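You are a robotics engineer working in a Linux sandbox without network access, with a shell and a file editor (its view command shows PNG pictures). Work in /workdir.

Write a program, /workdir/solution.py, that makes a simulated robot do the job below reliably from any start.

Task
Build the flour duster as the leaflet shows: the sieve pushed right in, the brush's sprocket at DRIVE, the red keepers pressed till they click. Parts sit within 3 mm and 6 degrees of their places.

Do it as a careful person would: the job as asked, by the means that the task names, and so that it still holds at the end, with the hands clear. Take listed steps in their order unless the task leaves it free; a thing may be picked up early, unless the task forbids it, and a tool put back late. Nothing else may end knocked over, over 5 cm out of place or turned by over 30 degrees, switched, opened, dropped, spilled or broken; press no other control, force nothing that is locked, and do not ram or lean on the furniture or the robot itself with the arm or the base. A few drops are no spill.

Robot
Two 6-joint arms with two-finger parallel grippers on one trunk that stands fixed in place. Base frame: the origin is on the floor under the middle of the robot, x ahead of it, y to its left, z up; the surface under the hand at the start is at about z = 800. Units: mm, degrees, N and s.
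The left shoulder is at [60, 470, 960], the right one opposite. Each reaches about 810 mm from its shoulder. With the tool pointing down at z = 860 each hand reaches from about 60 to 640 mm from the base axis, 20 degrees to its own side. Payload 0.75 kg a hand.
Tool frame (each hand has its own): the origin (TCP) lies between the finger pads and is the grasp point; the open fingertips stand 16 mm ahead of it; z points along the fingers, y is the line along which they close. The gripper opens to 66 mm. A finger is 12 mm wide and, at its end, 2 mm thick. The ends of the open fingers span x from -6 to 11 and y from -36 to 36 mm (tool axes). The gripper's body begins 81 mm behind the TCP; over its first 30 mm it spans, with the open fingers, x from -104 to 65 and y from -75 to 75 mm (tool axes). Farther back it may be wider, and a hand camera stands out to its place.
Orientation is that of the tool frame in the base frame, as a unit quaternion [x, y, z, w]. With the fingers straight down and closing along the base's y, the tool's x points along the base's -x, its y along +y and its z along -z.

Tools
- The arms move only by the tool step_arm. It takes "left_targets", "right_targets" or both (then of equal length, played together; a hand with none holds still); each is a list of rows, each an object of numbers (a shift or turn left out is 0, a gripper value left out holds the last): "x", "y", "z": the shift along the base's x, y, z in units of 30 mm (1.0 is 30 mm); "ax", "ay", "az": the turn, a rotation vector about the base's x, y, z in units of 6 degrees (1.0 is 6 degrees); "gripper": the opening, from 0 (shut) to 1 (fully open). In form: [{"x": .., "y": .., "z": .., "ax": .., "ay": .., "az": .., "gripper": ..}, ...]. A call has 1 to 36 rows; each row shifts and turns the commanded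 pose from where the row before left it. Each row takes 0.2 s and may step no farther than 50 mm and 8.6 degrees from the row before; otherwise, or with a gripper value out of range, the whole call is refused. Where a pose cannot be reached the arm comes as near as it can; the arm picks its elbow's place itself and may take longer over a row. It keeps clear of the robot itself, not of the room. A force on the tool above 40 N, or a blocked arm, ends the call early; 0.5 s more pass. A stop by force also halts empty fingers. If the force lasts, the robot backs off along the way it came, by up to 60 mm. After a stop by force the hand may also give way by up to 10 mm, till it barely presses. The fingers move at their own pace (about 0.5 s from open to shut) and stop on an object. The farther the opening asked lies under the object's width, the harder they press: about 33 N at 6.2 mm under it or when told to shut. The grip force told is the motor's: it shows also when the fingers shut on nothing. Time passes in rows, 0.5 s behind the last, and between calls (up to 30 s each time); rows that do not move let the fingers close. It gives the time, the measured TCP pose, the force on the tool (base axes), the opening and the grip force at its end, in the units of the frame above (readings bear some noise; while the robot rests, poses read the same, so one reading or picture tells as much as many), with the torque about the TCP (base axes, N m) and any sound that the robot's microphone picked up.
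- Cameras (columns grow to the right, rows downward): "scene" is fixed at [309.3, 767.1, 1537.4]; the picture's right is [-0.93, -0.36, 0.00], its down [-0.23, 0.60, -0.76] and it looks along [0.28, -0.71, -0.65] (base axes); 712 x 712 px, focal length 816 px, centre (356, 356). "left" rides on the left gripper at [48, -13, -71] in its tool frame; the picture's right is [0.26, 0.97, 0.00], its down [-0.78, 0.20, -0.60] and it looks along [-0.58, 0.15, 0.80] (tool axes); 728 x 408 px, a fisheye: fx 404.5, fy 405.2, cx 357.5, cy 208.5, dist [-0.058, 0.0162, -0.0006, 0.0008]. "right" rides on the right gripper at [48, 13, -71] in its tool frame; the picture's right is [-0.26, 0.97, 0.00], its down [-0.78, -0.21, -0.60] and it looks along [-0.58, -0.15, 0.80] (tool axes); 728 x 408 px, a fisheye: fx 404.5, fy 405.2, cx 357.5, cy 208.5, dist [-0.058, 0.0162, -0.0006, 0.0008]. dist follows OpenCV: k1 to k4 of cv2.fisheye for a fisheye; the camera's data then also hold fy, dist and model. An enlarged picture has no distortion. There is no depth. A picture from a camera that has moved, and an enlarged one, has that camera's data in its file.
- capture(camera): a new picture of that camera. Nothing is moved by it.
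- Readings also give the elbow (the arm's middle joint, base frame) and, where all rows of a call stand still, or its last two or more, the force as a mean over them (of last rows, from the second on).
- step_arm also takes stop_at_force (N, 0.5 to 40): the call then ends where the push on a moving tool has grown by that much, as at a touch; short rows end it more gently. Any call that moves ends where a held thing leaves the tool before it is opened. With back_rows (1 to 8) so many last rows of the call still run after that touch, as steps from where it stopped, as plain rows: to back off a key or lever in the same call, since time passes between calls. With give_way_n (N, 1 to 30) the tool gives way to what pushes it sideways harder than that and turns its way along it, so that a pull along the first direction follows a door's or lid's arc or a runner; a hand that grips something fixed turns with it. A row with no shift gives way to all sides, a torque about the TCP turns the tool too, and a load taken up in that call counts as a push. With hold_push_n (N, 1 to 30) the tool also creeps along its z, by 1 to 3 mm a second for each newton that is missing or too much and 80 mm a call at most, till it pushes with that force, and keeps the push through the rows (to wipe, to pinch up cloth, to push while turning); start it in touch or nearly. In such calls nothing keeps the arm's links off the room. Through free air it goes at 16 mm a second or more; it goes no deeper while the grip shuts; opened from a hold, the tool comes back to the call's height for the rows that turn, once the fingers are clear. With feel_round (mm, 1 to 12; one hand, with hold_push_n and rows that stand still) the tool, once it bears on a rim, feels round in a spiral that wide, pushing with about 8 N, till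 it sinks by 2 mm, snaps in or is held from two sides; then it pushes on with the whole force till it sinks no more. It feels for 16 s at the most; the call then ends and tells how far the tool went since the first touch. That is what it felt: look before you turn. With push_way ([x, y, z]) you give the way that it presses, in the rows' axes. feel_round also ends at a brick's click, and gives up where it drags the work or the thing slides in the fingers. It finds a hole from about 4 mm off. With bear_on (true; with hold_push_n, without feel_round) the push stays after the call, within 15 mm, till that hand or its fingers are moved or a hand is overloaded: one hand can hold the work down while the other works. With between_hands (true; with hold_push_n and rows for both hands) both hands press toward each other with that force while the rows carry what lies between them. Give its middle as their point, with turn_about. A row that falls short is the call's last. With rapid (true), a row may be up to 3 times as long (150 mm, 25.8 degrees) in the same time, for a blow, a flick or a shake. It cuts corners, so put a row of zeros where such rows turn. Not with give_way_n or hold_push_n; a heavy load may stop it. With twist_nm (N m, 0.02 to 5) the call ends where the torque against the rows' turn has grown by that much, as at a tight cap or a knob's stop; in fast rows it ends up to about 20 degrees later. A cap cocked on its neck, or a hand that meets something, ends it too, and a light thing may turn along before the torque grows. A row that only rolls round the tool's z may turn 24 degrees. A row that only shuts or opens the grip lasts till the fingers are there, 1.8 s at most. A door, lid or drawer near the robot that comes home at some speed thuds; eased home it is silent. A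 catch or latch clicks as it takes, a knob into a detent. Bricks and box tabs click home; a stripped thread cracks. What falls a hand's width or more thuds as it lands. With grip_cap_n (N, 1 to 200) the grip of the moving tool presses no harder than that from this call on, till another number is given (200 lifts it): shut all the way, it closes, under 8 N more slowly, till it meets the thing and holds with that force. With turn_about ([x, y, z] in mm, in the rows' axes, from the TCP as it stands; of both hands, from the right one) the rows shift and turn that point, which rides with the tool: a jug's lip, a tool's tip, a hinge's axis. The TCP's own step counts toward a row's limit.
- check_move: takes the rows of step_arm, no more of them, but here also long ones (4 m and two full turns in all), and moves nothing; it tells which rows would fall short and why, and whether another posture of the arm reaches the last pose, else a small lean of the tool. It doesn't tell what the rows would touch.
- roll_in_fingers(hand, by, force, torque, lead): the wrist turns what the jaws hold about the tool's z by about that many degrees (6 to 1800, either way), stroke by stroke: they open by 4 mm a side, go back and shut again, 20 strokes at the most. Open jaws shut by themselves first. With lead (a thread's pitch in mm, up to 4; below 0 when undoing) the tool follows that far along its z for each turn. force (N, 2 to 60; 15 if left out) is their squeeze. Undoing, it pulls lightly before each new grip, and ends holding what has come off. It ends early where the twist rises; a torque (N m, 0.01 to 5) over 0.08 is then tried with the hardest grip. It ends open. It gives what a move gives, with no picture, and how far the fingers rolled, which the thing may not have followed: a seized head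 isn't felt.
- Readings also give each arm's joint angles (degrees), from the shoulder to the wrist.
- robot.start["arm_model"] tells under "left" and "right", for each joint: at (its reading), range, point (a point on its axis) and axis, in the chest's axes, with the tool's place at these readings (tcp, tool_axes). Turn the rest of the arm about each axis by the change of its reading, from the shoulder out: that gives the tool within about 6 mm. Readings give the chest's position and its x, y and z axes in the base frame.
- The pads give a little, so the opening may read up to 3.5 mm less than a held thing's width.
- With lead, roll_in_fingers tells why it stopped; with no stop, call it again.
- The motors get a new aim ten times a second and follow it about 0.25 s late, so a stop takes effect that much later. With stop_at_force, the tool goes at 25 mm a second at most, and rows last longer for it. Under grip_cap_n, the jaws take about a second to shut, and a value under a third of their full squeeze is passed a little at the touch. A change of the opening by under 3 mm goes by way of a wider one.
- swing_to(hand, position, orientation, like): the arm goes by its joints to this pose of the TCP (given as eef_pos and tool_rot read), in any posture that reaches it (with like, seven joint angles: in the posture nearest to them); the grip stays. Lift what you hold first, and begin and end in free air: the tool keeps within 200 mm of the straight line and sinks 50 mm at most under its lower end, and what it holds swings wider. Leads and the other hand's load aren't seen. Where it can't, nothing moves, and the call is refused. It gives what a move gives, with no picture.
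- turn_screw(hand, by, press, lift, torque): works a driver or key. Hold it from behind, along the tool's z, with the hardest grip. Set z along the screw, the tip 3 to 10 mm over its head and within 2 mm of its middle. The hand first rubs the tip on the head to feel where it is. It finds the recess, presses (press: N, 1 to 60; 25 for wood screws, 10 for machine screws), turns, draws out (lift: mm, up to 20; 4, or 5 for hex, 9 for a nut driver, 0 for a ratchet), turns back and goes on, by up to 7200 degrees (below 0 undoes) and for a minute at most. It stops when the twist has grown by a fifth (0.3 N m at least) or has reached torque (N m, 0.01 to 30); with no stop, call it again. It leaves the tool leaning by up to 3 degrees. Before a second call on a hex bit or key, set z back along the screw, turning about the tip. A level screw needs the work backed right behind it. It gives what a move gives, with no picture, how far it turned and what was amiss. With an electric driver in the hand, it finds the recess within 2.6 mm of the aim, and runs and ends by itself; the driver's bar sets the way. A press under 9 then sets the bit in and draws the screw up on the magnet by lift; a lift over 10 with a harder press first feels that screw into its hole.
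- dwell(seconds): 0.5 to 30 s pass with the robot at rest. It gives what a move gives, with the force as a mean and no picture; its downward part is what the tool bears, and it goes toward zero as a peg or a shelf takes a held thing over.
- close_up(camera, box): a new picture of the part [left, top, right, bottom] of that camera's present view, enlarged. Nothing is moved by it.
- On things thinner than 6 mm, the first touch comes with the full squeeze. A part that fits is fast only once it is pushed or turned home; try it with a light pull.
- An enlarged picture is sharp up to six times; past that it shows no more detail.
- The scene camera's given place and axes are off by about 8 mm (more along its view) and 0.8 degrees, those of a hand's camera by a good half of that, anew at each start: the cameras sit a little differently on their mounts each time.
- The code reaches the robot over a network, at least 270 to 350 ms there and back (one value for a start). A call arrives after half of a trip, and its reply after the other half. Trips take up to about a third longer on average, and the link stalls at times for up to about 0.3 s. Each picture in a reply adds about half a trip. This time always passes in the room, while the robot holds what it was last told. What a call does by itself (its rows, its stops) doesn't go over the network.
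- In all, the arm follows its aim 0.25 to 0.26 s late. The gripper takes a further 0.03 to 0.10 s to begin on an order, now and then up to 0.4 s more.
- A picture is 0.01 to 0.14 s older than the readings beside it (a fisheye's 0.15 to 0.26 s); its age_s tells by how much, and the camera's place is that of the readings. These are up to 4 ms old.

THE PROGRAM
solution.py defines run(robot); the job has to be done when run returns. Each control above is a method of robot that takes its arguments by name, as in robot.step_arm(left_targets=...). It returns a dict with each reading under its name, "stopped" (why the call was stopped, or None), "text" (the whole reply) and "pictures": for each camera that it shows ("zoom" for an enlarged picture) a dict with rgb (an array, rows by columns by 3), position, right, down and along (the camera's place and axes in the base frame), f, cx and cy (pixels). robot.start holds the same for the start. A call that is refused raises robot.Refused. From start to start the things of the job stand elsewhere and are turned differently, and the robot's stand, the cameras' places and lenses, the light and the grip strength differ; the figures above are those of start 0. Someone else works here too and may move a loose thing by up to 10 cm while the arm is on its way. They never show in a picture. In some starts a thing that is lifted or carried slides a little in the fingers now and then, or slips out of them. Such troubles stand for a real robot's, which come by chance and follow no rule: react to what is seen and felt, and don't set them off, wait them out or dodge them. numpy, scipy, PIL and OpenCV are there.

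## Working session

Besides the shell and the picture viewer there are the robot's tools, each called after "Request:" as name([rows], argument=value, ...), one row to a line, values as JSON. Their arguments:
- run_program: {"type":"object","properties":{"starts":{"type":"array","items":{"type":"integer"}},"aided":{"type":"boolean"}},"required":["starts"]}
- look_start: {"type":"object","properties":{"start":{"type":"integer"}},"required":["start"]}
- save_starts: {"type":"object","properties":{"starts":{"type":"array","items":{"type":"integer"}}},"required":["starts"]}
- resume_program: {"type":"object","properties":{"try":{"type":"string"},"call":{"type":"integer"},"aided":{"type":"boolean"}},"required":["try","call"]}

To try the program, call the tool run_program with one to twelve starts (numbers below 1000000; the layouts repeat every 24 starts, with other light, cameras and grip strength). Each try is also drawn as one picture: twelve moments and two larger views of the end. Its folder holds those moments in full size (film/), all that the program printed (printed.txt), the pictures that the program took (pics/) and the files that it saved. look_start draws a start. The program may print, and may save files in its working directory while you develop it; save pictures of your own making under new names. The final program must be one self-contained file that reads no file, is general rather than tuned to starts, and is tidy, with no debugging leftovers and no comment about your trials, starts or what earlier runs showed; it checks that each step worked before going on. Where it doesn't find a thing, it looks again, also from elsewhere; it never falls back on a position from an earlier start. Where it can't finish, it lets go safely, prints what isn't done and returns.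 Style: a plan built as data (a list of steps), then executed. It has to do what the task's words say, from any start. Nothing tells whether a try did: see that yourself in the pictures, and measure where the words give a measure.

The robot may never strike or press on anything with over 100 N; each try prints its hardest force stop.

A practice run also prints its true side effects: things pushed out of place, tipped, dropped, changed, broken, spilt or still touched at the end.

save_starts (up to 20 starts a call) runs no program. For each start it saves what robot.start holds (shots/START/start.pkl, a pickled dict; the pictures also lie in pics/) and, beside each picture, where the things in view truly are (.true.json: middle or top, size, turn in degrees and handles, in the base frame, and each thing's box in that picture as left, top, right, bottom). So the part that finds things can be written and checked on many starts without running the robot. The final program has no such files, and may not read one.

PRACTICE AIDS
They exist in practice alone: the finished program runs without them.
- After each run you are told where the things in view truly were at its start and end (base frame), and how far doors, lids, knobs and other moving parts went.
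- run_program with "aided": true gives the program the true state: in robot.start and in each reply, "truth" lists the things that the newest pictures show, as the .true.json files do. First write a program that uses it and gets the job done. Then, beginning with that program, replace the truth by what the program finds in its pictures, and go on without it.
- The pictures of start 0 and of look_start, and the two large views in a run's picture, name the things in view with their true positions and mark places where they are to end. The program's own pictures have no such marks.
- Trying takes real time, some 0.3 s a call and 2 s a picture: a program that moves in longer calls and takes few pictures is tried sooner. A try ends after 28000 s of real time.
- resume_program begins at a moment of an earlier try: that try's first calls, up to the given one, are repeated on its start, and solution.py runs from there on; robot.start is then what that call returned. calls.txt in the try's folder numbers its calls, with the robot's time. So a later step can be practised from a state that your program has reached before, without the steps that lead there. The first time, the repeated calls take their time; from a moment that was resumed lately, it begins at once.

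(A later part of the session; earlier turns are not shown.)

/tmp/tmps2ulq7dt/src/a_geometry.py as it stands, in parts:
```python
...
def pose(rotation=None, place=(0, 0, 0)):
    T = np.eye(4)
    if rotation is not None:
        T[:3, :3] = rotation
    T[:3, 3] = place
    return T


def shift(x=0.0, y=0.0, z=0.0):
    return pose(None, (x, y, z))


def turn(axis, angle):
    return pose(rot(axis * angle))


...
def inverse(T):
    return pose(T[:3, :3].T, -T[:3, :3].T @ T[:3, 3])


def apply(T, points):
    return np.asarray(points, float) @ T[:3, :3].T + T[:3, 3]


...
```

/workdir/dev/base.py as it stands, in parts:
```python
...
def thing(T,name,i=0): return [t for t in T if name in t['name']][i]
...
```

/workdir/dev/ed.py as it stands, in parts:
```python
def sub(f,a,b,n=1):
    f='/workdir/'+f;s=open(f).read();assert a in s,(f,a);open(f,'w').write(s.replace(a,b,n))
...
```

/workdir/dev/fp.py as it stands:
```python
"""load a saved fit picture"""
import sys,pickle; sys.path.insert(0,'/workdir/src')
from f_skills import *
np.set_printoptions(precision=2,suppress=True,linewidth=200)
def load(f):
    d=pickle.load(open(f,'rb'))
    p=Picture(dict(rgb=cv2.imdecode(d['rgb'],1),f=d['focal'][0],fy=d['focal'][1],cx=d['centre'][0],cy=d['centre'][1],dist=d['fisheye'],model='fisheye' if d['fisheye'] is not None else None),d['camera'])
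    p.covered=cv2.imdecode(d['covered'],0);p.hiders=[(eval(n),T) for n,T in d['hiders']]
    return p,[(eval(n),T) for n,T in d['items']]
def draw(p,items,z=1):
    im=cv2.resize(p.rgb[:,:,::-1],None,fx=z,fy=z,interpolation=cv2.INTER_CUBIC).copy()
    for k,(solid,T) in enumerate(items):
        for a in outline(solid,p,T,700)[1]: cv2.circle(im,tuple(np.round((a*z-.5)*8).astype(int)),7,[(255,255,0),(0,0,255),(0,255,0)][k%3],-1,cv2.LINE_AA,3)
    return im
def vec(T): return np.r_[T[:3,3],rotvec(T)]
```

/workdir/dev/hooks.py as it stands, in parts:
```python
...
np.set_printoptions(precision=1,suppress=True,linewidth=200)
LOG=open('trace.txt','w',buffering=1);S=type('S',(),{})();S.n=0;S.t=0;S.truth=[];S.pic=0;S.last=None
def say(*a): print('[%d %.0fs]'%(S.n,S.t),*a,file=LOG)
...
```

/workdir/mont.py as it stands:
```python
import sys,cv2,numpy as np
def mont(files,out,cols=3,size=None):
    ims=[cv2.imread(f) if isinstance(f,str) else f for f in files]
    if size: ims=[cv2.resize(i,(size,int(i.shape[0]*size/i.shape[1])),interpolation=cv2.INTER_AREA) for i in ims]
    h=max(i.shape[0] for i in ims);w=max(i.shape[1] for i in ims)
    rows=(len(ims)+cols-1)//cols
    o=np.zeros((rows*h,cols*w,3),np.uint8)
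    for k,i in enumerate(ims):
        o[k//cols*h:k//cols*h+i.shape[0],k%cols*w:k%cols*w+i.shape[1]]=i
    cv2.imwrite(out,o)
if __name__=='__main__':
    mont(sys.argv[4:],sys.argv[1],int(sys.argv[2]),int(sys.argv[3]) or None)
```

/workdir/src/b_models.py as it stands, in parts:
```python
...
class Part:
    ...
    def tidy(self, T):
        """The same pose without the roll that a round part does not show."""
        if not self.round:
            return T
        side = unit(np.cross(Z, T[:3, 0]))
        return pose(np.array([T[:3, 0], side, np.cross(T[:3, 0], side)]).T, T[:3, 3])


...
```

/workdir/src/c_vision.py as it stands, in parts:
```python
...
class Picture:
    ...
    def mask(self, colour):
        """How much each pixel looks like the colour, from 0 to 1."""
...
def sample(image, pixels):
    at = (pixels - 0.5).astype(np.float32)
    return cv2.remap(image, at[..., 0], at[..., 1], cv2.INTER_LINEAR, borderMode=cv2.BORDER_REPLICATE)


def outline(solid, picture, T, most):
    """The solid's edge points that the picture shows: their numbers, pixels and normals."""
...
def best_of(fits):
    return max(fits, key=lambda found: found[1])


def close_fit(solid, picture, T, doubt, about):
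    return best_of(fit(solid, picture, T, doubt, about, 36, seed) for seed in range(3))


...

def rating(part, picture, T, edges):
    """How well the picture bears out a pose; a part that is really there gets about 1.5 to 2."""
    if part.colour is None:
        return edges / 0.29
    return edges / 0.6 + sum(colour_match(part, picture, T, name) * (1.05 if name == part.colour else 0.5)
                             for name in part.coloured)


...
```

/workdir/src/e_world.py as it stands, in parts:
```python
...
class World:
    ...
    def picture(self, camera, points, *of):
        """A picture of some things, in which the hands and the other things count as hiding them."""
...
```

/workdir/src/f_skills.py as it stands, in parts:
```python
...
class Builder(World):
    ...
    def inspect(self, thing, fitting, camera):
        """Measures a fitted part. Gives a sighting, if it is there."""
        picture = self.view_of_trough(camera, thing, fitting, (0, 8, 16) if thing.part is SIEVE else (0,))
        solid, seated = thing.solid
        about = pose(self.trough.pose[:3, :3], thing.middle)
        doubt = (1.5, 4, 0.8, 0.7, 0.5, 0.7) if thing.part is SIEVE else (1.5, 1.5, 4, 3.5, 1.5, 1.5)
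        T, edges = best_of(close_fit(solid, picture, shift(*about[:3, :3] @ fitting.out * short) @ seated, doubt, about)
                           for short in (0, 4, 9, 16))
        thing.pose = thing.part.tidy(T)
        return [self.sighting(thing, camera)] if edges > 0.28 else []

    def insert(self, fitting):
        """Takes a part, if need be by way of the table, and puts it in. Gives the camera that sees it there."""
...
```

View /workdir/v/a.png

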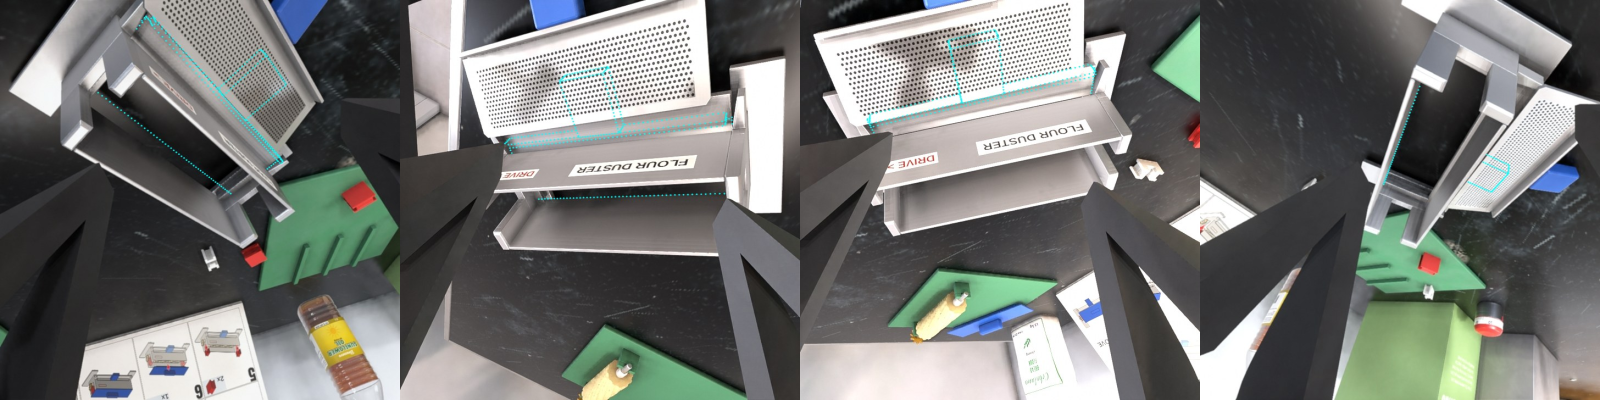

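```bash
cd /workdir && cat > dev/t_insp.py <<'E'
import sys,glob,re;sys.path.insert(0,'dev')
from fp import *
from multiprocessing import Pool
PARTS={'SIEVE':SIEVE,'BEARING':BEARING,'KEEPER':KEEPER,'BRUSH':BRUSH,'LID':LID}
def tinted(part,picture,T):
    index,pixels,normals=outline(part.solid,picture,T,600)
    rows=np.array([c==part.colour for c in part.solid.colours])[part.solid.owner[index]]
    if rows.sum()<5: return -1,rows.sum()
    line=pixels[rows,None]+normals[rows,None]*np.array([-3,3])[:,None]
    return sample(picture.mask(part.colour),line).max(1).mean(),rows.sum()
def one(f):
    try: p,items=load(f)
    except Exception as e: return None
    solid,T=items[0];name=[k for k,v in PARTS.items() if v.solid is solid][0]
    n=int(f.split('/')[-1].split('_')[0]);line=[l for l in open(f.split('fits')[0]+'trace.txt') if l.startswith('[%d '%n) and 'INSPECT' in l]
    return name,*tinted(PARTS[name],p,T),f,line[0].strip()[:140] if line else ''
cv2.setNumThreads(1)
R=[r for r in Pool(6).map(one,sorted(glob.glob('runs/*/fits/*inspect.pkl'))) if r]
for k in PARTS:
    rs=sorted(r for r in R if r[0]==k)
    print(k,len(rs),np.percentile([r[1] for r in rs],[5,10,25,50]))
    for r in rs[:14]: print('   %.2f %d %s %s'%(r[1],r[2],r[3][5:-12].replace('/fits/',' '),r[4].split('INSPECT')[-1]))
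E
time python dev/t_insp.py
```

```text
SIEVE 166 [0.9  0.96 0.99 1.  ]
   0.00 57 049_start101 134  sieve right 0.34 [-0.2 -0.   0.1 -0.   0.  -0.1] err [ 51.5 -50.1  13.8] y1 tilt 19
   0.00 96 049_start101 126  sieve right 0.21 [  0.4 -14.8   0.1  -0.5   0.3   0. ] err [ 42.4 -39.6  14.3] y1 tilt 19
   0.00 118 049_start101 129  sieve left 0.20 [-0.8 -6.9 -0.3  0.2 -0.1 -0.7] err [ 46.  -47.9  11. ] y0 tilt 19
   0.00 118 049_start101 131  sieve left 0.21 [  0.3 -17.8  -0.4   0.4  -0.3   0.9] err [ 39.1 -39.5  11. ] y2 tilt 19
   0.85 118 031_start19 118  sieve left 0.40 [-1.3 -1.1 -1.3 -5.2 -0.2 -0.1] err [ 3.1 -1.  -0.9] y-0 tilt 0
   0.85 118 031_start3 117  sieve left 0.34 [-1.3 -0.2  1.7 -2.   0.3 -0. ] err [ 5.7 -0.9  0.3] y-0 tilt 0
   0.87 118 030_start20 234  sieve left 0.40 [ 0.1 -0.7  0.3 -1.7 -0.1  0. ] err [-1.4 -4.7 -1.5] y1 tilt 0
   0.89 95 028_start6 133  sieve left 0.43 [-1.2 -0.6  1.5 -3.  -0.3 -0.3] err [5.9 1.2 0.8] y-0 tilt 0
   0.90 118 031_start7 146  sieve left 0.39 [-0.5 -1.   1.7 -3.8  0.3  0.1] err [-3.  -4.   1.3] y0 tilt 0
   0.91 118 028_start7 143  sieve left 0.38 [-1.  -0.1  0.2 -0.1  0.4 -0.1] err [-3.4 -3.2 -1.3] y-1 tilt 0
   0.93 118 030_start12 235  sieve left 0.54 [-0.3 -1.8  1.8 -0.1  1.7  0.5] err [-4.5  0.8  0.1] y1 tilt 0
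   0.94 118 030_start16 280  sieve left 0.40 [ 1.1 -0.3  0.8 -3.3  0.6  0.4] err [2.  1.5 0.8] y0 tilt 0
   0.95 118 029_start6 222  sieve left 0.42 [-0.9 -0.3  0.7 -3.1  0.5  0.3] err [ 6.9 -2.5  0.7] y1 tilt 0
   0.95 118 028_start11 156  sieve left 0.53 [ -0.1 -14.3   1.1   0.6   0.2   0.8] err [ 7.2 -4.8  0.8] y-1 tilt 0
BEARING 150 [0.85 0.9  0.95 0.99]
   0.64 147 028_start11 202  bearing left 0.33 [-0.1  0.9  1.7 -0.7 -1.4  1.5] err [ 6.2 -7.4  1.5] y1 tilt 0
   0.65 157 025_start11 157  bearing left 0.42 [-0.  -0.   1.5  0.3 -0.6 -0.1] err [ 8.4 -8.9  1.8] y-0 tilt 0
   0.72 108 025_start16 136  bearing left 0.56 [ 0.4  0.7  0.9 -0.4 -0.7  0.3] err [2.3 2.8 0.7] y1 tilt 0
   0.77 106 028_start16 121  bearing left 0.58 [ 0.5 -0.6  0.  -0.8 -0.  -0. ] err [2.9 3.1 0.8] y-0 tilt 0
   0.81 80 030_start16 122  bearing left 0.57 [ 0.3 -0.4  0.3 -0.8  0.   0.2] err [2.1 1.  1.4] y0 tilt 0
   0.82 117 048_start107 187  bearing left 0.45 [-0.   0.1  0.8 -0.5 -0.9  2.1] err [ 6.9 -5.2  1.3] y1 tilt 0
   0.82 100 031_start23 121  bearing left 0.47 [ 0.1  0.2  1.2 -0.9 -0.5  1.1] err [-1.3  0.7  1.1] y1 tilt 0
   0.84 137 028_start2 124  bearing left 0.56 [-0.4  0.1  0.1 -1.1 -0.8  0.9] err [ 4.1 -0.9  0.5] y1 tilt 0
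   0.86 124 028_start8 132  bearing left 0.64 [-0.3 -0.   0.  -0.5 -0.5  0.7] err [ 1.7 -1.8  0.6] y1 tilt 0
   0.87 96 037_start39 212  bearing left 0.55 [-0.3  0.4  0.6 -0.7 -0.4  0.6] err [ 5.  -7.9  1. ] y-1 tilt 0
   0.88 146 028_start11 221  bearing left 0.51 [ 0.4  0.3  0.2 -0.3  0.2 -0.1] err [ 5.5 -5.7  0.6] y-1 tilt 0
   0.89 105 024_start13 185  bearing left 0.62 [ 0.4 -0.4  0.2 -0.6  0.  -0.3] err [-0.9 -0.4  1.5] y-0 tilt 0
   0.89 183 037_start47 118  bearing left 0.51 [-0.1  0.3  1.1 -0.3 -1.1  0.9] err [0.1 0.9 1.5] y1 tilt 0
   0.89 111 030_start10 112  bearing left 0.60 [ 0.1  0.4  0.6 -0.5 -0.7  0.1] err [6.6 2.2 1. ] y1 tilt 0
KEEPER 139 [0.75 0.8  0.86 0.91]
   0.57 156 028_start5 289  keeper left 0.44 [ 0.3 -0.2  0.   0.1  0.   0.1] err [-3.6 -0.7  0.6] y-0 tilt 0
   0.69 157 030_start18 255  keeper left 0.44 [ 0.3 -0.3 -0.   0.   0.4  0.2] err [3.6 6.4 0.3] y1 tilt 0
   0.71 141 049_start113 219  keeper left 0.55 [-0.3  0.3  0.3  0.2  0.1 -0. ] err [3.8 2.9 0.9] y1 tilt 0
   0.71 133 033_start24 228  keeper left 0.58 [ 0.4 -0.4  0.1 -0.2  0.   0.3] err [5.1 4.  0.1] y1 tilt 0
   0.74 179 031_start10 224  keeper left 0.59 [ 0.2 -0.1  0.4  0.1  0.   0.7] err [6.  0.7 0.9] y0 tilt 0
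   0.74 139 037_start44 218  keeper left 0.56 [ 0.5 -0.6 -0.6 -0.3 -0.   0.3] err [ 1.5 -4.7 -0.4] y0 tilt 0
   0.74 144 037_start45 291  keeper left 0.61 [ 0.2 -0.3  0.2 -0.1  0.2  0. ] err [4.4 0.7 0.2] y0 tilt 0
   0.75 123 031_start21 259  keeper left 0.62 [ 0.3 -0.3  0.2 -0.2  0.1  0.1] err [4.8 0.4 0.6] y1 tilt 0
   0.77 127 031_start9 241  keeper left 0.55 [ 0.6 -1.1 -1.5 -0.5 -0.2  0.5] err [ 1.5 -3.1 -2.6] y-1 tilt 0
   0.77 143 030_start17 194  keeper left 0.61 [-0.2  0.3  0.2  0.1 -0.1  0.6] err [1.6 2.8 0.2] y1 tilt 0
   0.78 132 037_start518 231  keeper left 0.64 [ 0.2 -0.   0.3  0.1  0.2  0.1] err [-3.5  1.5  0.8] y-0 tilt 0
   0.78 127 025_start19 305  keeper left 0.66 [ 0.2 -0.3  0.1  0.1  0.2  0.4] err [3.3 1.3 1. ] y0 tilt 0
   0.79 142 037_start38 205  keeper left 0.56 [ 0.2 -0.3  0.3 -0.   0.1 -0. ] err [-4.8  0.6  0.7] y-0 tilt 0
   0.80 151 044_start125 220  keeper left 0.63 [ 0.1 -0.1  0.5  0.   0.1 -0. ] err [-6.1 -0.9  0.7] y0 tilt 0
BRUSH 208 [0.57 0.61 0.7  0.91]
   0.48 170 037_start44 178  brush right 0.21 [-1.9  0.8 -0.6  0.2  0.2  0. ] err [ 0.8 -2.8 -0.6] y-0 tilt 9
   0.51 167 037_start42 219  brush right 0.18 [ 0.6  0.9  0.7  0.2 -0.2 -0.1] err [0.6 8.3 1. ] y1 tilt 11
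   0.51 166 037_start518 209  brush right 0.23 [-0.   0.6 -0.6  0.3  0.2 -0.1] err [-4.   0.4  0.6] y1 tilt 11
   0.52 167 031_start0 162  brush right 0.19 [-0.2  0.1 -0.6  0.1  0.1  0.1] err [ 5.3  4.3 -1.1] y1 tilt 11
   0.53 167 030_start18 222  brush right 0.20 [ 0.6  0.9  0.   0.3  0.  -0.1] err [ 2.9  8.7 -0.4] y1 tilt 10
   0.53 169 027_start1 158  brush right 0.22 [-0.4  0.9 -0.8  0.2  0.3  0.1] err [ 6.1  2.8 -0.8] y-0 tilt 11
   0.54 167 030_start12 179  brush right 0.25 [-0.   0.4 -0.3  0.1  0.  -0.1] err [-2.7 -1.  -0.2] y1 tilt 10
   0.55 166 030_start16 224  brush right 0.25 [-0.5  0.5 -0.7  0.   0.3 -0.1] err [-0.3  1.6 -2.2] y-0 tilt 11
   0.56 170 037_start41 229  brush right 0.24 [ 0.9  0.1  0.9  0.2 -0.2  0.2] err [0.8 1.3 0.3] y1 tilt 11
   0.56 166 049_start110 182  brush right 0.19 [ 0.2  0.4 -0.3  0.2  0.1 -0.2] err [-5.5  0.   1.3] y0 tilt 11
   0.56 164 048_start112 269  brush right 0.22 [ 0.8 -0.9  1.2 -0.1 -0.4 -0. ] err [-2.6  2.1  0.3] y-1 tilt 11
   0.57 166 037_start40 174  brush right 0.27 [-0.4  0.1 -0.7 -0.1  0.1  0.2] err [-0.3  2.5 -1.5] y-1 tilt 11
   0.58 166 027_start22 183  brush right 0.24 [-0.   0.7 -0.2  0.1 -0.   0.1] err [ 1.5 -2.6 -0.2] y-0 tilt 11
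   0.59 166 024_start13 252  brush right 0.18 [-0.5 -0.9 -0.9  0.   0.2  0.2] err [-2.4  0.5 -1.3] y-0 tilt 11
LID 119 [0.88 0.91 0.95 0.98]
   0.77 431 030_start7 304  lid left 0.34 [-1.3  0.3  1.   1.2 -0.1  0. ] err [-3.1 -3.4 -0.7] y-0 tilt 0
   0.82 418 037_start38 264  lid right 0.36 [ 0.2  3.2  6.9 -0.4 -0.5 -1. ] err [-6.9  2.1  3.7] y1 tilt 8
   0.83 264 023_start13 344  lid left 0.25 [-1.8  1.4] [-0.2  0.4 -1.8 -0.5 -1.1 -0.6] err [-1.1 -5.2 -7. ] y0 tilt 8
   0.87 399 030_start7 309  lid right 0.39 [-2.2  0.2 -0.5  1.2 -0.2 -0.1] err [-3.1 -1.7 -0.6] y-0 tilt 0
   0.88 431 030_start18 298  lid left 0.41 [-0.6  0.5  1.1  1.3 -0.3  0.1] err [4.4 5.7 1. ] y1 tilt 0
   0.88 431 048_start124 282  lid left 0.38 [ 0.9  0.8  0.8  0.6  0.2 -0.4] err [ 3.  -3.3  0.9] y-1 tilt 0
   0.88 236 023_start13 341  lid left 0.29 [2.7 1.2] [ 0.6  0.2  2.8 -2.9 -0.1 -1. ] err [ 0.4 -4.5 -1.6] y0 tilt 8
   0.90 374 030_start7 390  lid left 0.32 [-0.6 -0.3  0.1  0.5  0.2 -0.1] err [-1.6 -2.9 -0.4] y-0 tilt 0
   0.90 431 033_start35 313  lid left 0.41 [ 0.   0.9  1.2  1.3 -0.3  0.2] err [ 6.8 -6.4  1.2] y-0 tilt 0
   0.90 431 037_start540 303  lid left 0.38 [-0.8  0.1  0.9  1.2 -0.3  0.1] err [-1.3  1.9  0.6] y1 tilt 0
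   0.91 432 028_start5 377  lid left 0.42 [ 0.4 -0.3  0.9 -1.2  0.3 -0.3] err [-5.  -2.4  0.9] y-0 tilt 0
   0.91 372 031_start7 323  lid left 0.38 [-1.1 -0.4  0.2 -0.   0.1  0.1] err [-2.8 -3.6  0.6] y-1 tilt 0
   0.91 431 037_start39 326  lid left 0.40 [ 0.3 -0.   0.9  1.2 -0.2  0.1] err [ 4.  -6.8  2. ] y-0 tilt 0
   0.92 431 033_start25 277  lid left 0.40 [ 0.1  0.3  1.   1.  -0.1 -0. ] err [ 4.2 -1.7  1.3] y-0 tilt 0
real	0m16.337s
user	0m26.334s
sys	0m4.927s
```

```bash
cd /workdir && python - <<'E'
import sys;sys.path.insert(0,'dev')
from ed import *
sub('src/c_vision.py','''def rating(part, picture, T, edges):''','''def tinted(part, picture, T):
    """The share of a part's coloured edges, as far as they are in sight, along which the picture has that colour."""
    index, pixels, normals = outline(part.solid, picture, T, 600)
    rows = np.array([c == part.colour for c in part.solid.colours])[part.solid.owner[index]]
    sides = pixels[rows, None] + normals[rows, None] * np.array([[-3], [3]])
    return float(sample(picture.mask(part.colour), sides).max(1).mean()) if rows.sum() > 10 else 0.0


def rating(part, picture, T, edges):''')
sub('src/f_skills.py','''if edges > 0.28 else []''','''if edges > 0.28 and tinted(thing.part, picture, T) > 0.35 else []''')
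E
for s in 108 109; do echo == $s; awk '/FORCED DROP/{f=1} f' runs/049_start$s/trace.txt | grep -v "  ray\|push lag\|  reach" | cut -c1-150 | head -48; done
```

```text
== 108
[163 341s] FORCED DROP ('brush', (55, 12, 10))
[168 350s] PRINT lay the brush in: forced drop
[173 361s] spot trough right 1.40 (367.4 27.2 0.1 y-144.2 t0.3) err [-2.5 -0.   0.1] y-0 tilt 0 0.6s
[176 365s] spot brush scene 1.06 (356.9 28.6 100.6 y31.4 t6.2) err [ 1.1 12.1 40.1] y175 tilt 38 0.6s
[177 365s] spot brush scene 0.75 (361.5 20.9 68.2 y34.5 t3.7) err [5.6 4.7 7.9] y179 tilt 38 0.5s
[178 365s] spot brush scene 1.11 (382.4 -16.1 24.1 y20.0 t21.1) err [ 26.8 -33.5 -37.7] y164 tilt 38 0.4s
[181 372s] spot brush left 0.91 (218.5 497.1 20.4 y107.8 t43.1) err [-142.6  481.6  -43. ] y-108 tilt 38 0.7s
[182 372s] spot brush left 0.73 (345.4 -2.7 63.8 y-95.8 t48.6) err [-14.9 -25.    0. ] y48 tilt 38 0.7s
[183 372s] spot brush left 0.58 (351.2 -17.1 27.3 y-95.1 t43.1) err [ -9.1 -39.8 -36.1] y49 tilt 38 0.6s
[187 383s] spot brush right 1.34 (361.0 19.4 60.4 y-144.3 t2.2) err [-3.1 -2.5  0.6] y-0 tilt 38 0.6s
[189 388s] spot brush right 1.27 (367.0 26.5 58.2 y36.6 t6.6) err [11.  10.5 -2.3] y-179 tilt 38 0.6s
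[191 392s] spot brush right 1.38 (360.9 23.4 58.5 y-144.5 t1.3) err [-3.1  1.5 -1.4] y-0 tilt 38 0.6s
[191 392s] move_aside 0.7s
[191 392s] FREE UP brush
[193 395s] spot trough right 1.99 (367.9 27.7 0.3 y-144.3 t0.4) err [-2.4  0.6  0.3] y-0 tilt 0 0.5s
[193 395s] stroke 13 of 13 to (407.8 -112.2 0.0 y-144.3 t0.0) goal (407.8 -112.2 0.0 y-144.3 t0.0)
[193 395s] take trough right w62 pad [40.  0. 79.] tilt 15 q [62. 34. 74. -8. 59. 30.]
[195 399s] refine trough edges 0.55 rating 1.91 (366.9 27.3 -0.0 y-144.2 t0.1) moved 1.0 0.1 err [-3.1  0.2 -0.1] y-0 tilt 0
[196 402s]   home_in True 1 [-0.6  0.3 -1.3] [-0.1  0.1  0.1]
[198 405s]   took w 62.0
[206 418s] spot trough right 1.74 (418.4 -126.2 -0.8 y-145.7 t0.3) err [-1.7 -0.4 -0.8] y0 tilt 0 0.6s
[208 421s] spot brush right 0.06 (350.8 -13.8 53.3 y-84.8 t1.8) err [-57.7 114.2  -6.9] y61 tilt 38 0.5s
[211 425s] spot brush scene 1.19 (423.8 -148.3 62.7 y8.7 t27.7) err [ 19.1 -14.6   0.4] y155 tilt 38 0.5s
[212 425s] spot brush scene 0.91 (438.4 -176.9 24.4 y-131.3 t18.4) err [ 26.3 -47.5 -37.1] y15 tilt 38 0.4s
[213 425s] spot brush scene 1.13 (410.2 -126.2 89.9 y8.5 t28.5) err [ 5.6  7.5 27.6] y155 tilt 38 0.4s
[216 432s] spot brush left 1.04 (213.5 499.4 23.6 y-75.9 t35.8) err [-194.5  628.5  -33.5] y70 tilt 38 0.5s
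[217 432s] spot brush left 1.13 (218.7 527.1 37.6 y90.8 t3.7) err [-190.4  665.1  -22.7] y-123 tilt 38 0.6s
[218 432s] spot brush left 0.75 (214.7 557.5 15.2 y90.0 t0.7) err [-194.3  695.5  -44.8] y-124 tilt 38 0.6s
[222 442s] spot brush right 0.40 (744.2 170.6 53.0 y-139.5 t24.7) err [331.8 300.6  -4.9] y7 tilt 38 0.2s
[223 442s] spot brush right 0.54 (795.9 212.4 22.0 y40.5 t24.7) err [390.3 348.4 -40.1] y-173 tilt 38 0.3s
[224 442s] spot brush right 0.43 (853.5 244.5 20.0 y30.0 t0.0) err [448.9 380.  -40. ] y176 tilt 38 0.2s
[227 450s] spot brush right 0.70 (467.2 -67.8 23.9 y57.2 t30.2) err [ 60.5  68.8 -38.6] y-157 tilt 38 0.5s
[228 450s] spot brush right 0.69 (439.5 -107.2 49.8 y51.3 t23.4) err [ 33.3  29.4 -12.2] y-163 tilt 38 0.4s
[229 450s] spot brush right 0.76 (423.6 -131.2 87.7 y54.5 t31.2) err [17.   5.3 25.1] y-159 tilt 38 0.6s
[235 466s] spot brush left 1.14 (219.7 436.9 48.9 y89.9 t0.9) err [-189.3  574.9  -11. ] y-124 tilt 38 0.7s
[236 466s] spot brush left 1.13 (219.8 437.3 48.9 y89.9 t1.1) err [-189.2  575.3  -11. ] y-124 tilt 38 0.5s
[237 466s] spot brush left 1.19 (218.7 436.2 46.1 y-85.2 t14.6) err [-189.9  564.4  -12.7] y61 tilt 38 0.5s
[248 496s] PRINT lay the brush in: the brush is nowhere to be seen
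[252 503s] spot trough right 1.73 (418.5 -126.3 -0.9 y-145.7 t0.3) err [-1.6 -0.5 -0.9] y0 tilt 0 0.6s
[255 507s] spot brush scene 0.85 (438.3 -183.0 19.8 y48.7 t17.2) err [ 32.5 -46.4 -38.7] y-165 tilt 38 0.5s
[256 507s] spot brush scene 1.03 (425.2 -151.6 59.9 y-127.0 t19.8) err [ 13.3 -22.3  -1.8] y19 tilt 38 0.9s
[257 507s] spot brush scene 1.28 (412.2 -128.8 90.0 y8.1 t27.9) err [ 7.6  4.8 27.6] y154 tilt 38 0.6s
[260 514s] spot brush left 1.18 (209.8 509.9 11.9 y-70.8 t43.4) err [-198.   639.4  -44.7] y75 tilt 38 0.6s
[261 514s] spot brush left 1.01 (225.9 463.9 58.2 y109.1 t43.5) err [-184.3  600.3   -5.3] y-105 tilt 38 0.6s
[262 514s] spot brush left 0.52 (237.2 424.5 91.0 y101.1 t28.9) err [-172.6  561.8   28.6] y-113 tilt 38 0.7s
[266 524s] spot brush right 0.93 (404.3 -142.1 2.6 y30.6 t43.0) err [ -1.6  -7.2 -60.8] y177 tilt 38 0.5s
[267 524s] spot brush right 1.05 (401.8 -144.1 35.3 y27.0 t37.6) err [ -3.7  -9.3 -27.8] y173 tilt 38 0.6s
[268 524s] spot brush right 1.50 (420.5 -133.2 12.4 y-145.3 t3.5) err [  7.4  -3.1 -47.9] y1 tilt 38 0.4s
== 109
[220 444s] FORCED DROP ('brush', (-30, -40, 15))
[225 455s] PRINT lay the brush in: forced drop
[230 469s] spot trough right 1.78 (385.5 53.0 -0.5 y-144.8 t0.2) err [-2.7  0.9 -0.5] y0 tilt 0 0.6s
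[232 472s] trough by right 0.47 moved [-0.5  0.3 -1.  -0.2  0.3  0. ] (385.9 53.0 -1.0 y-144.7 t0.3) err [-2.2  0.7 -1. ] y0 tilt 0
[232 472s] INSPECT brush right 0.16 [-1.7  2.1 16.1  0.2 -3.2  1.8] err [-7.7 -1.2  2.6] y-1 tilt 146
[235 480s] trough by left 0.60 moved [ 0.2  1.4  1.   0.2 -0.4 -0.1] (386.3 51.3 -0.0 y-144.8 t0.1) err [-1.7 -0.6 -0. ] y0 tilt 0
[235 480s] INSPECT brush left 0.19 [-3.4  1.8 15.4  0.  -2.8  2.6] err [-5.8 -1.1  2.9] y-0 tilt 146
[238 491s] trough by right 0.60 moved [-0.1 -2.7 -0.2  0.1  0.   0.1] (384.9 53.5 -0.2 y-144.7 t0.1) err [-3.1  1.6 -0.2] y0 tilt 0
[238 491s] INSPECT brush right 0.23 [-2.5  1.1 11.3 -0.1 -4.   2.3] err [-8.4  1.2 -1.3] y-0 tilt 146
[240 498s] trough by right 0.44 moved [-0.   1.2 -0.6 -0.3  0.4  0. ] (385.8 52.9 -0.7 y-144.7 t0.4) err [-2.4  0.7 -0.7] y0 tilt 0
[240 498s] INSPECT brush right 0.19 [-2.6  2.  16.9  0.2 -4.5  1.7] err [-7.2 -0.6  3.8] y-1 tilt 146
[240 498s] PRINT lay the brush in: the brush does not sit in its place
[244 503s] spot trough right 1.72 (386.4 53.5 -1.4 y-144.7 t0.7) err [-1.9  1.1 -1.4] y0 tilt 0 0.6s
[246 506s] spot brush right 1.72 (393.4 55.1 66.8 y-142.7 t3.1) err [-2.5  2.1 -1.9] y-1 tilt 146 0.6s
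[246 506s] move_aside 0.8s
[246 506s] FREE UP brush
[248 510s] spot trough right 1.82 (385.8 53.0 -0.4 y-144.8 t0.2) err [-2.3  0.9 -0.4] y0 tilt 0 0.6s
[248 510s] stroke 18 of 18 to (365.4 212.6 0.0 y-144.8 t0.0) goal (365.4 212.6 0.0 y-144.8 t0.0)
[248 510s] take trough left w62 pad [-40.   0.  79.] tilt 0 q [-48.  40.  62.   0.  78. -83.]
[251 518s] refine trough edges 0.54 rating 1.86 (385.5 52.5 0.3 y-144.9 t0.0) moved 0.3 0.1 err [-2.5  0.4  0.3] y0 tilt 0
[253 522s]   home_in True 2 [-0.3 -0.3 -5. ] [-0.3 -0.2  0. ]
[257 528s]   took w 61.9
[264 541s] spot trough left 1.71 (365.4 213.1 -0.2 y-143.3 t0.3) err [-1.4  1.1 -0.2] y-0 tilt 0 0.8s
[266 545s] spot brush left 0.05 (366.3 66.6 78.6 y-59.7 t3.9) err [  -2.1 -148.7   10. ] y81 tilt 144 0.8s
[269 548s] spot brush scene 1.63 (371.0 215.9 71.9 y-140.9 t3.6) err [-3.9  1.7  3.2] y0 tilt 144 0.6s
[271 556s] spot brush left 1.62 (372.3 213.8 68.0 y-140.6 t3.3) err [-2.5 -0.4 -0.7] y0 tilt 144 0.4s
[271 556s] move_aside 0.6s
[271 556s] PRINT lay the brush in: there is no way to put the brush aside
[275 561s] spot trough left 1.83 (365.7 212.9 -0.1 y-143.2 t0.2) err [-1.1  0.9 -0.1] y-0 tilt 0 0.5s
[277 563s] spot brush left 1.59 (372.7 213.8 68.0 y-140.6 t3.3) err [-2.2 -0.4 -0.8] y0 tilt 144 0.6s
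[277 563s] move_aside 0.7s
[277 563s] FREE UP brush
[279 567s] spot trough left 1.85 (365.5 212.7 -0.4 y-143.2 t0.3) err [-1.3  0.7 -0.4] y-0 tilt 0 0.4s
[279 567s] stroke 18 of 18 to (385.4 52.8 0.0 y-143.2 t0.0) goal (385.4 52.8 0.0 y-143.2 t0.0)
[279 567s] take trough left w62 pad [-40.   0.  79.] tilt 8 q [-31.  19.  98.  -8.  66. -64.]
[281 571s] refine trough edges 0.45 rating 1.56 (364.9 213.8 -0.7 y-143.2 t0.4) moved 1.3 0.4 err [-2.4  1.6 -0.7] y-0 tilt 0
[282 573s]   home_in True 1 [-0.8 -0.2 -0.5] [-0.4 -0.3 -0.1]
[284 576s]   took w 61.9
[292 592s] spot trough left 1.70 (368.4 36.8 0.3 y-147.9 t0.2) err [-1.4 -0.1  0.3] y-1 tilt 0 0.7s
[294 595s] spot brush left 0.05 (345.7 245.2 62.0 y-60.9 t5.1) err [-21.9 203.8   2.5] y87 tilt 146 0.7s
[297 599s] spot brush scene 1.01 (376.8 33.5 81.0 y30.7 t2.3) err [11.1 -1.  21.8] y179 tilt 146 0.7s
[298 599s] spot brush scene 1.07 (376.2 28.2 60.0 y-147.2 t0.8) err [  2.  -11.5   1.1] y1 tilt 146 0.5s
[299 599s] spot brush scene 0.79 (385.3 -1.9 18.5 y-151.4 t0.0) err [ 10.9 -41.3 -40.5] y-3 tilt 146 0.4s
[302 608s] spot brush left 0.92 (362.0 6.8 63.2 y-104.0 t38.2) err [ -8.9 -34.    1.2] y44 tilt 146 0.5s
[303 608s] spot brush left 1.22 (215.2 510.3 20.5 y107.5 t44.0) err [-155.9  476.7  -42. ] y-104 tilt 146 0.6s
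[304 608s] spot brush left 0.61 (360.8 -24.0 8.9 y61.6 t39.4) err [ -7.4 -57.6 -46.9] y-150 tilt 146 0.4s
[308 619s] spot brush right 0.80 (438.8 110.5 25.1 y56.5 t30.4) err [ 71.1  77.1 -36.5] y-155 tilt 146 0.5s
[309 619s] spot brush right 1.27 (372.6 41.6 56.4 y-148.8 t3.4) err [-1.6  2.  -2.9] y-1 tilt 146 0.6s
```

```bash
cd /workdir && python mont.py v/a.png 4 400 runs/049_start108/fits/{187,191}_spot_brush.jpg runs/049_start108/fits/{173,193}_spot_trough.jpg runs/049_start109/fits/{232,235}_inspect.jpg runs/049_start109/fits/{246,271}_spot_brush.jpg; for s in 110 111; do echo == $s; awk '/FORCED DROP/{f=1} f' runs/049_start$s/trace.txt | grep -v "  ray\|push lag\|  reach" | cut -c1-140 | head -22; done
```

```text
== 110
[249 523s] FORCED DROP ('lid', (30, -38, 10))
[254 533s] PRINT put the lid on: forced drop
[259 544s] spot trough left 1.83 (385.8 48.1 0.6 y34.4 t0.1) err [-3.3  1.1  0.6] y-180 tilt 0 0.6s
[262 548s] spot lid scene 1.43 (350.4 6.3 2.1 y-149.3 t84.0) err [ 17.2 -57.1 -69.3] y-4 tilt 90 0.3s
[264 548s] spot lid scene 1.39 (346.4 29.5 27.8 y-155.7 t88.8) err [ 14.9 -32.9 -44.9] y-11 tilt 90 0.2s
[266 548s] spot lid scene 1.38 (346.2 30.0 28.4 y-155.9 t88.8) err [ 14.7 -32.4 -44.3] y-11 tilt 90 0.3s
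[266 548s] PRINT put the lid on: the lid cannot be made out
[270 582s] spot trough left 1.72 (386.5 48.3 0.5 y-145.7 t0.1) err [-2.7  1.2  0.5] y0 tilt 0 0.4s
[273 586s] spot lid scene 1.48 (350.0 4.0 0.1 y-151.4 t84.1) err [ 17.4 -59.  -71.2] y-6 tilt 90 0.3s
[275 586s] spot lid scene 1.52 (345.3 21.4 19.3 y-151.0 t81.6) err [ 12.5 -41.8 -51.3] y-6 tilt 90 0.4s
[277 586s] spot lid scene 1.47 (343.7 27.6 27.1 y-151.6 t88.3) err [ 11.1 -35.4 -45.4] y-7 tilt 90 0.4s
[277 586s] PRINT put the lid on: the lid cannot be made out
[281 619s] spot trough left 1.73 (385.8 47.9 0.3 y-145.6 t0.1) err [-3.3  0.9  0.3] y0 tilt 0 0.5s
[284 623s] spot lid scene 1.59 (351.5 5.1 0.7 y-149.7 t84.0) err [ 18.4 -58.2 -70.7] y-5 tilt 90 0.2s
[286 623s] spot lid scene 1.45 (349.8 5.3 1.6 y-148.2 t84.0) err [ 16.3 -58.3 -69.7] y-3 tilt 90 0.3s
[288 623s] spot lid scene 1.45 (349.3 21.6 16.9 y-154.7 t81.6) err [ 17.6 -41.  -53.8] y-10 tilt 90 0.3s
[288 623s] PRINT put the lid on: the lid cannot be made out
[292 657s] spot trough left 1.75 (385.8 47.9 0.3 y-145.6 t0.2) err [-3.3  0.8  0.3] y0 tilt 0 0.6s
[295 661s] spot lid scene 1.42 (347.6 25.8 26.1 y-153.2 t93.3) err [ 15.4 -37.  -47.8] y-8 tilt 90 0.3s
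[297 661s] spot lid scene 1.46 (345.3 32.8 31.9 y-151.1 t88.5) err [ 12.5 -30.2 -40.7] y-6 tilt 90 0.3s
[299 661s] spot lid scene 1.50 (346.0 27.8 25.8 y-150.5 t88.0) err [ 13.2 -35.3 -46.7] y-6 tilt 90 0.4s
[299 661s] PRINT put the lid on: the lid cannot be made out
== 111
[305 639s] FORCED DROP ('lid', (70, 25, 10))
[310 649s] PRINT put the lid on: forced drop
[315 659s] spot trough right 2.15 (377.1 19.4 -0.2 y-145.9 t0.1) err [ 4.  -3.6 -0.2] y-1 tilt 0 0.6s
[318 663s] spot lid scene 1.66 (496.6 -177.8 23.0 y-139.8 t139.9) err [  3.9 -12.9  -6.2] y-1 tilt 140 0.6s
[320 677s] spot lid right 1.80 (493.7 -171.1 28.2 y-140.2 t140.1) err [ 1.  -6.3 -1.1] y-1 tilt 140 0.5s
[320 677s] move_aside 0.2s
[320 677s] FREE UP lid
[320 677s] PRINT put the lid on: no hand can take the lid
[324 683s] spot trough right 2.23 (376.7 19.6 -0.2 y-145.8 t0.2) err [ 3.8 -3.2 -0.2] y-1 tilt 0 0.5s
[326 687s] spot lid right 1.77 (493.7 -171.4 28.5 y-140.2 t140.1) err [ 1.  -6.5 -0.8] y-1 tilt 140 0.6s
[326 687s] move_aside 0.2s
[326 687s] FREE UP lid
[326 687s] PRINT put the lid on: no hand can take the lid
[330 693s] spot trough right 2.25 (376.7 19.5 0.0 y-145.7 t0.3) err [ 3.8 -3.3  0. ] y-1 tilt 0 0.6s
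[332 696s] spot lid right 1.77 (493.5 -171.0 28.3 y-140.2 t140.1) err [ 0.8 -6.2 -1. ] y-1 tilt 140 0.6s
[332 696s] move_aside 0.2s
[332 696s] FREE UP lid
[332 696s] PRINT put the lid on: no hand can take the lid
[336 703s] spot trough right 2.26 (376.9 19.4 -0.1 y-145.7 t0.3) err [ 4.  -3.4 -0.1] y-1 tilt 0 0.6s
[338 706s] spot lid right 1.78 (493.4 -171.1 28.3 y-140.1 t140.1) err [ 0.8 -6.2 -0.9] y-1 tilt 140 0.5s
[338 706s] move_aside 0.2s
[338 706s] FREE UP lid
```

View /workdir/v/a.png

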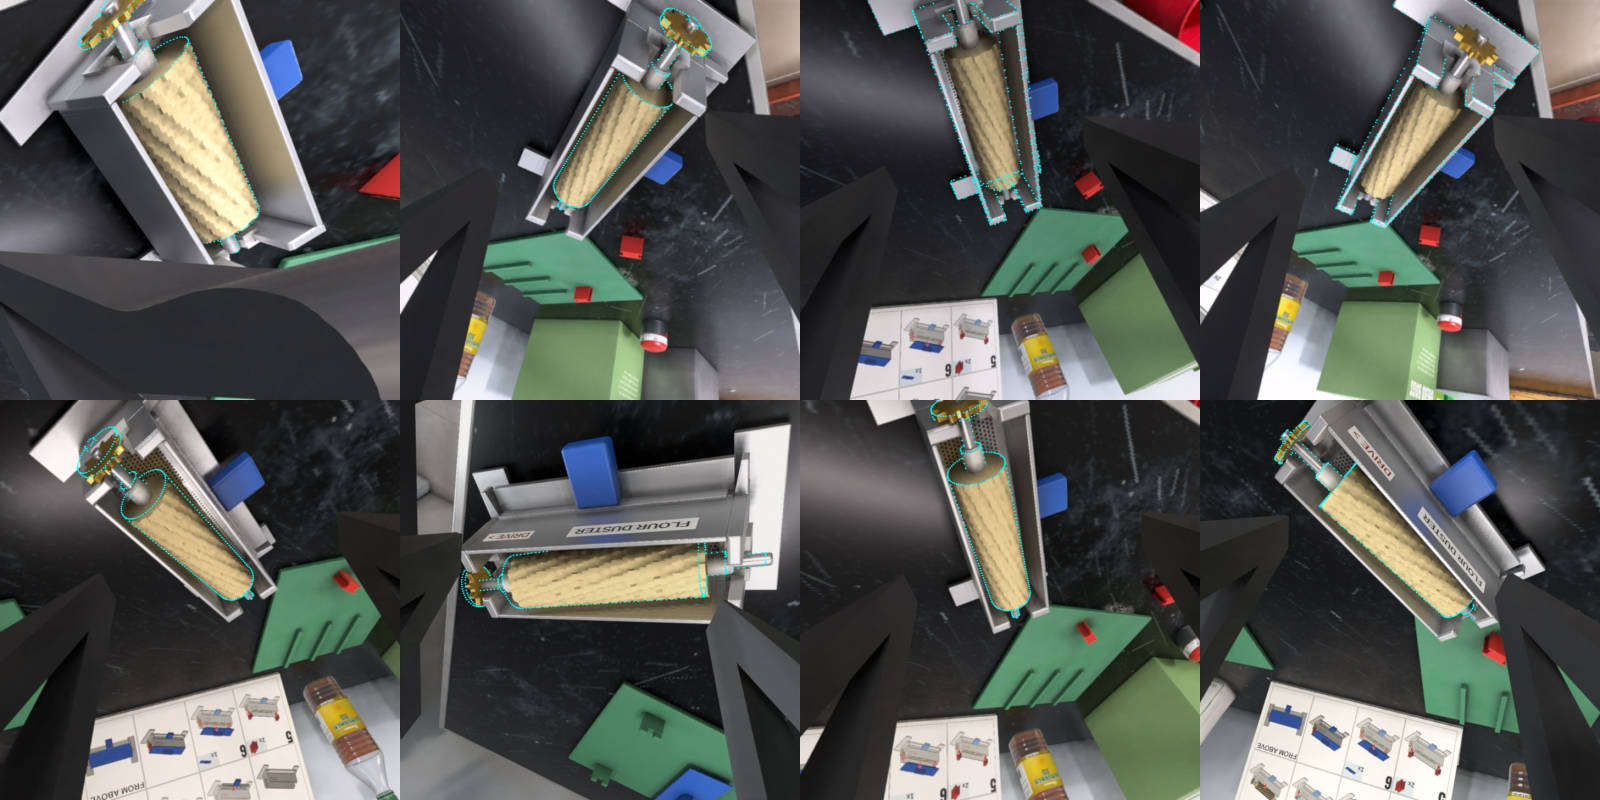

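```bash
cd /workdir && cat > dev/t_insp2.py <<'E'
import sys,glob,re;sys.path.insert(0,'dev')
from fp import *
from multiprocessing import Pool
def one(f):
    p,items=load(f)
    if items[0][0] is not BRUSH.solid: return
    tr=[T for s,T in p.hiders if s is TROUGH.solid][0]
    seated=tr@shift(0,0,56.3);about=pose(tr[:3,:3],apply(seated,BRUSH.solid.middle));out=[]
    for starts,doubt in (([shift(z=s) for s in (0,4,9,16)],(1.5,1.5,4,3.5,1.5,1.5)),
        ([shift(8,0,4)@turn(Y,-2),shift(14,0,4)@turn(Y,-2),shift(-5,0,4)@turn(Y,2),shift(-9,0,12)@turn(Y,-3)],(2.5,1.5,4,3.5,1.5,1.5)),
        ([shift(x,0,z) for x,z in ((7,4),(14,4),(-7,10))],(1.5,1.5,4,3.5,1.5,1.5))):
        T,e=best_of(close_fit(BRUSH.solid,p,seated@s,doubt,about) for s in starts)
        out.append('%.2f %s'%(e,vec(inverse(seated)@BRUSH.tidy(T)).round(1)[[0,1,2,4,5]]))
    return f[5:-4].replace('/fits/',' ')+' | '+' | '.join(out)
cv2.setNumThreads(1)
fs=sorted(glob.glob('runs/049_start1*/fits/*inspect.pkl'))+['runs/049_start108/fits/%d_spot_brush.pkl'%n for n in (187,189,191)]
for r in Pool(6).map(one,fs):
    if r: print(r)
E
time python dev/t_insp2.py
```

```text
049_start106 224_inspect | 0.38 [-2.   0.1  0.1  0.6  0. ] | 0.39 [-4.2  0.   1.5  1.2  0.1] | 0.37 [-5.3  0.   2.1  1.4  0.1]
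049_start106 228_inspect | 0.22 [-2.1  0.3 -1.   0.2  0.1] | 0.21 [-2.8  0.4 -2.   0.5  0.2] | 0.16 [ 5.  -1.3  5.8 -0.6 -0.1]
049_start106 230_inspect | 0.36 [-2.1 -0.6 -1.6  0.6 -0.4] | 0.35 [-2.2 -0.6 -1.7  0.7 -0.5] | 0.19 [-5.4  0.7  0.4  0.6 -0.6]
049_start109 232_inspect | 0.16 [-1.7  2.1 16.1 -3.2  1.8] | 0.23 [-8.2  3.5 11.1 -3.2  2.2] | 0.16 [-6.5  0.2 10.6 -1.4 -0.3]
049_start109 235_inspect | 0.19 [-3.4  1.8 15.4 -2.8  2.6] | 0.38 [-6.2  3.7 12.3 -4.2  1.7] | 0.17 [-7.4 -1.3  7.6  0.1  0.9]
049_start109 238_inspect | 0.23 [-2.5  1.1 11.3 -4.   2.3] | 0.41 [-6.4  1.4 11.4 -3.2  1.6] | 0.40 [-6.4  1.3 11.3 -3.   1.5]
049_start109 240_inspect | 0.19 [-2.6  2.  16.9 -4.5  1.7] | 0.23 [-8.2  3.5 11.1 -3.3  2.2] | 0.15 [-6.8  0.1 10.1 -1.2 -0.5]
049_start110 179_inspect | 0.39 [-0.9 -0.2  0.5  0.6 -0.1] | 0.38 [-1.8 -0.7  1.2  0.9  0. ] | 0.34 [-3.  -1.4  2.2  1.1  0.2]
049_start110 182_inspect | 0.19 [ 0.2  0.4 -0.3  0.1 -0.2] | 0.18 [-0.5  0.6 -1.2  0.5 -0.2] | 0.15 [13.9  0.3  0.1 -1.4 -0.4]
049_start110 184_inspect | 0.33 [-0.3 -0.4 -1.2  1.  -0.8] | 0.29 [-3.7 -1.7 -2.9  0.2 -0.3] | 0.27 [ 0.1  0.  -0.5  0.7 -0.7]
049_start111 235_inspect | 0.45 [-0.7 -0.5  0.1  0.2 -0. ] | 0.45 [-1.5 -1.4  1.   0.5  0.3] | 0.37 [ 5.4 -0.6  0.3 -0.1 -0.3]
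049_start111 238_inspect | 0.19 [-0.8 -0.4 -1.   0.2  0.1] | 0.18 [-1.1 -0.4 -1.4  0.4  0.2] | 0.16 [ 4.9 -2.   3.   0.7 -0.3]
049_start111 240_inspect | 0.42 [-0.3 -1.5 -1.   0.3 -0.2] | 0.41 [-0.3 -1.5 -1.   0.4 -0.3] | 0.30 [ 2.7  2.4  3.  -0.3  0.3]
049_start113 191_inspect | 0.38 [-0.9  0.1  0.6  0.7  0.2] | 0.37 [-1.8 -0.3  1.3  1.   0.3] | 0.33 [-3.1 -1.   2.3  1.3  0.5]
049_start113 194_inspect | 0.28 [-0.1  0.9 -0.9  0.2  0.1] | 0.26 [-0.4  1.  -1.3  0.4  0.2] | 0.23 [14.2  0.9 -0.7 -0.2  0.1]
049_start113 196_inspect | 0.35 [-0.3 -0.2 -1.6  0.9 -0.5] | 0.33 [-0.3 -0.2 -1.6  1.  -0.6] | 0.24 [ 4.7  2.6  2.4  1.  -0.7]
049_start125 196_inspect | 0.38 [-1.9  0.4  0.   0.5  0.3] | 0.39 [-3.8 -0.4  1.4  1.   0.5] | 0.38 [-4.6 -0.8  2.   1.2  0.6]
049_start125 199_inspect | 0.26 [ 0.3 -0.3  2.1 -0.5  0.1] | 0.25 [-0.9  0.   0.9 -0.1  0.3] | 0.22 [14.1 -0.4  2.9 -0.3  0.2]
049_start125 201_inspect | 0.30 [-2.1 -0.1 -1.1  0.9 -0.3] | 0.30 [-2.3 -0.3 -1.3  1.1 -0.4] | 0.21 [-7.7  0.8  0.4 -1.2  1. ]
049_start108 187_spot_brush | 0.19 [ 1.3 -2.  -3.7 -2.1  0. ] | 0.26 [ 9.9  2.4  4.3 -2.3 -0. ] | 0.26 [ 7.5  0.8  1.2 -1.4 -0.5]
049_start108 189_spot_brush | 0.20 [ 1.8 -1.  -1.7 -2.2 -0.4] | 0.30 [ 9.4  0.4  3.7 -2.  -0.2] | 0.28 [10.2  0.6  4.7 -2.3 -0.1]
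049_start108 191_spot_brush | 0.19 [-0.2 -2.1 -1.6 -2.3 -0.2] | 0.24 [ 7.6 -0.8  2.5 -1.4 -0.2] | 0.24 [ 7.3 -0.9  2.1 -1.2 -0.3]
real	0m20.047s
user	0m36.380s
sys	0m0.743s
```

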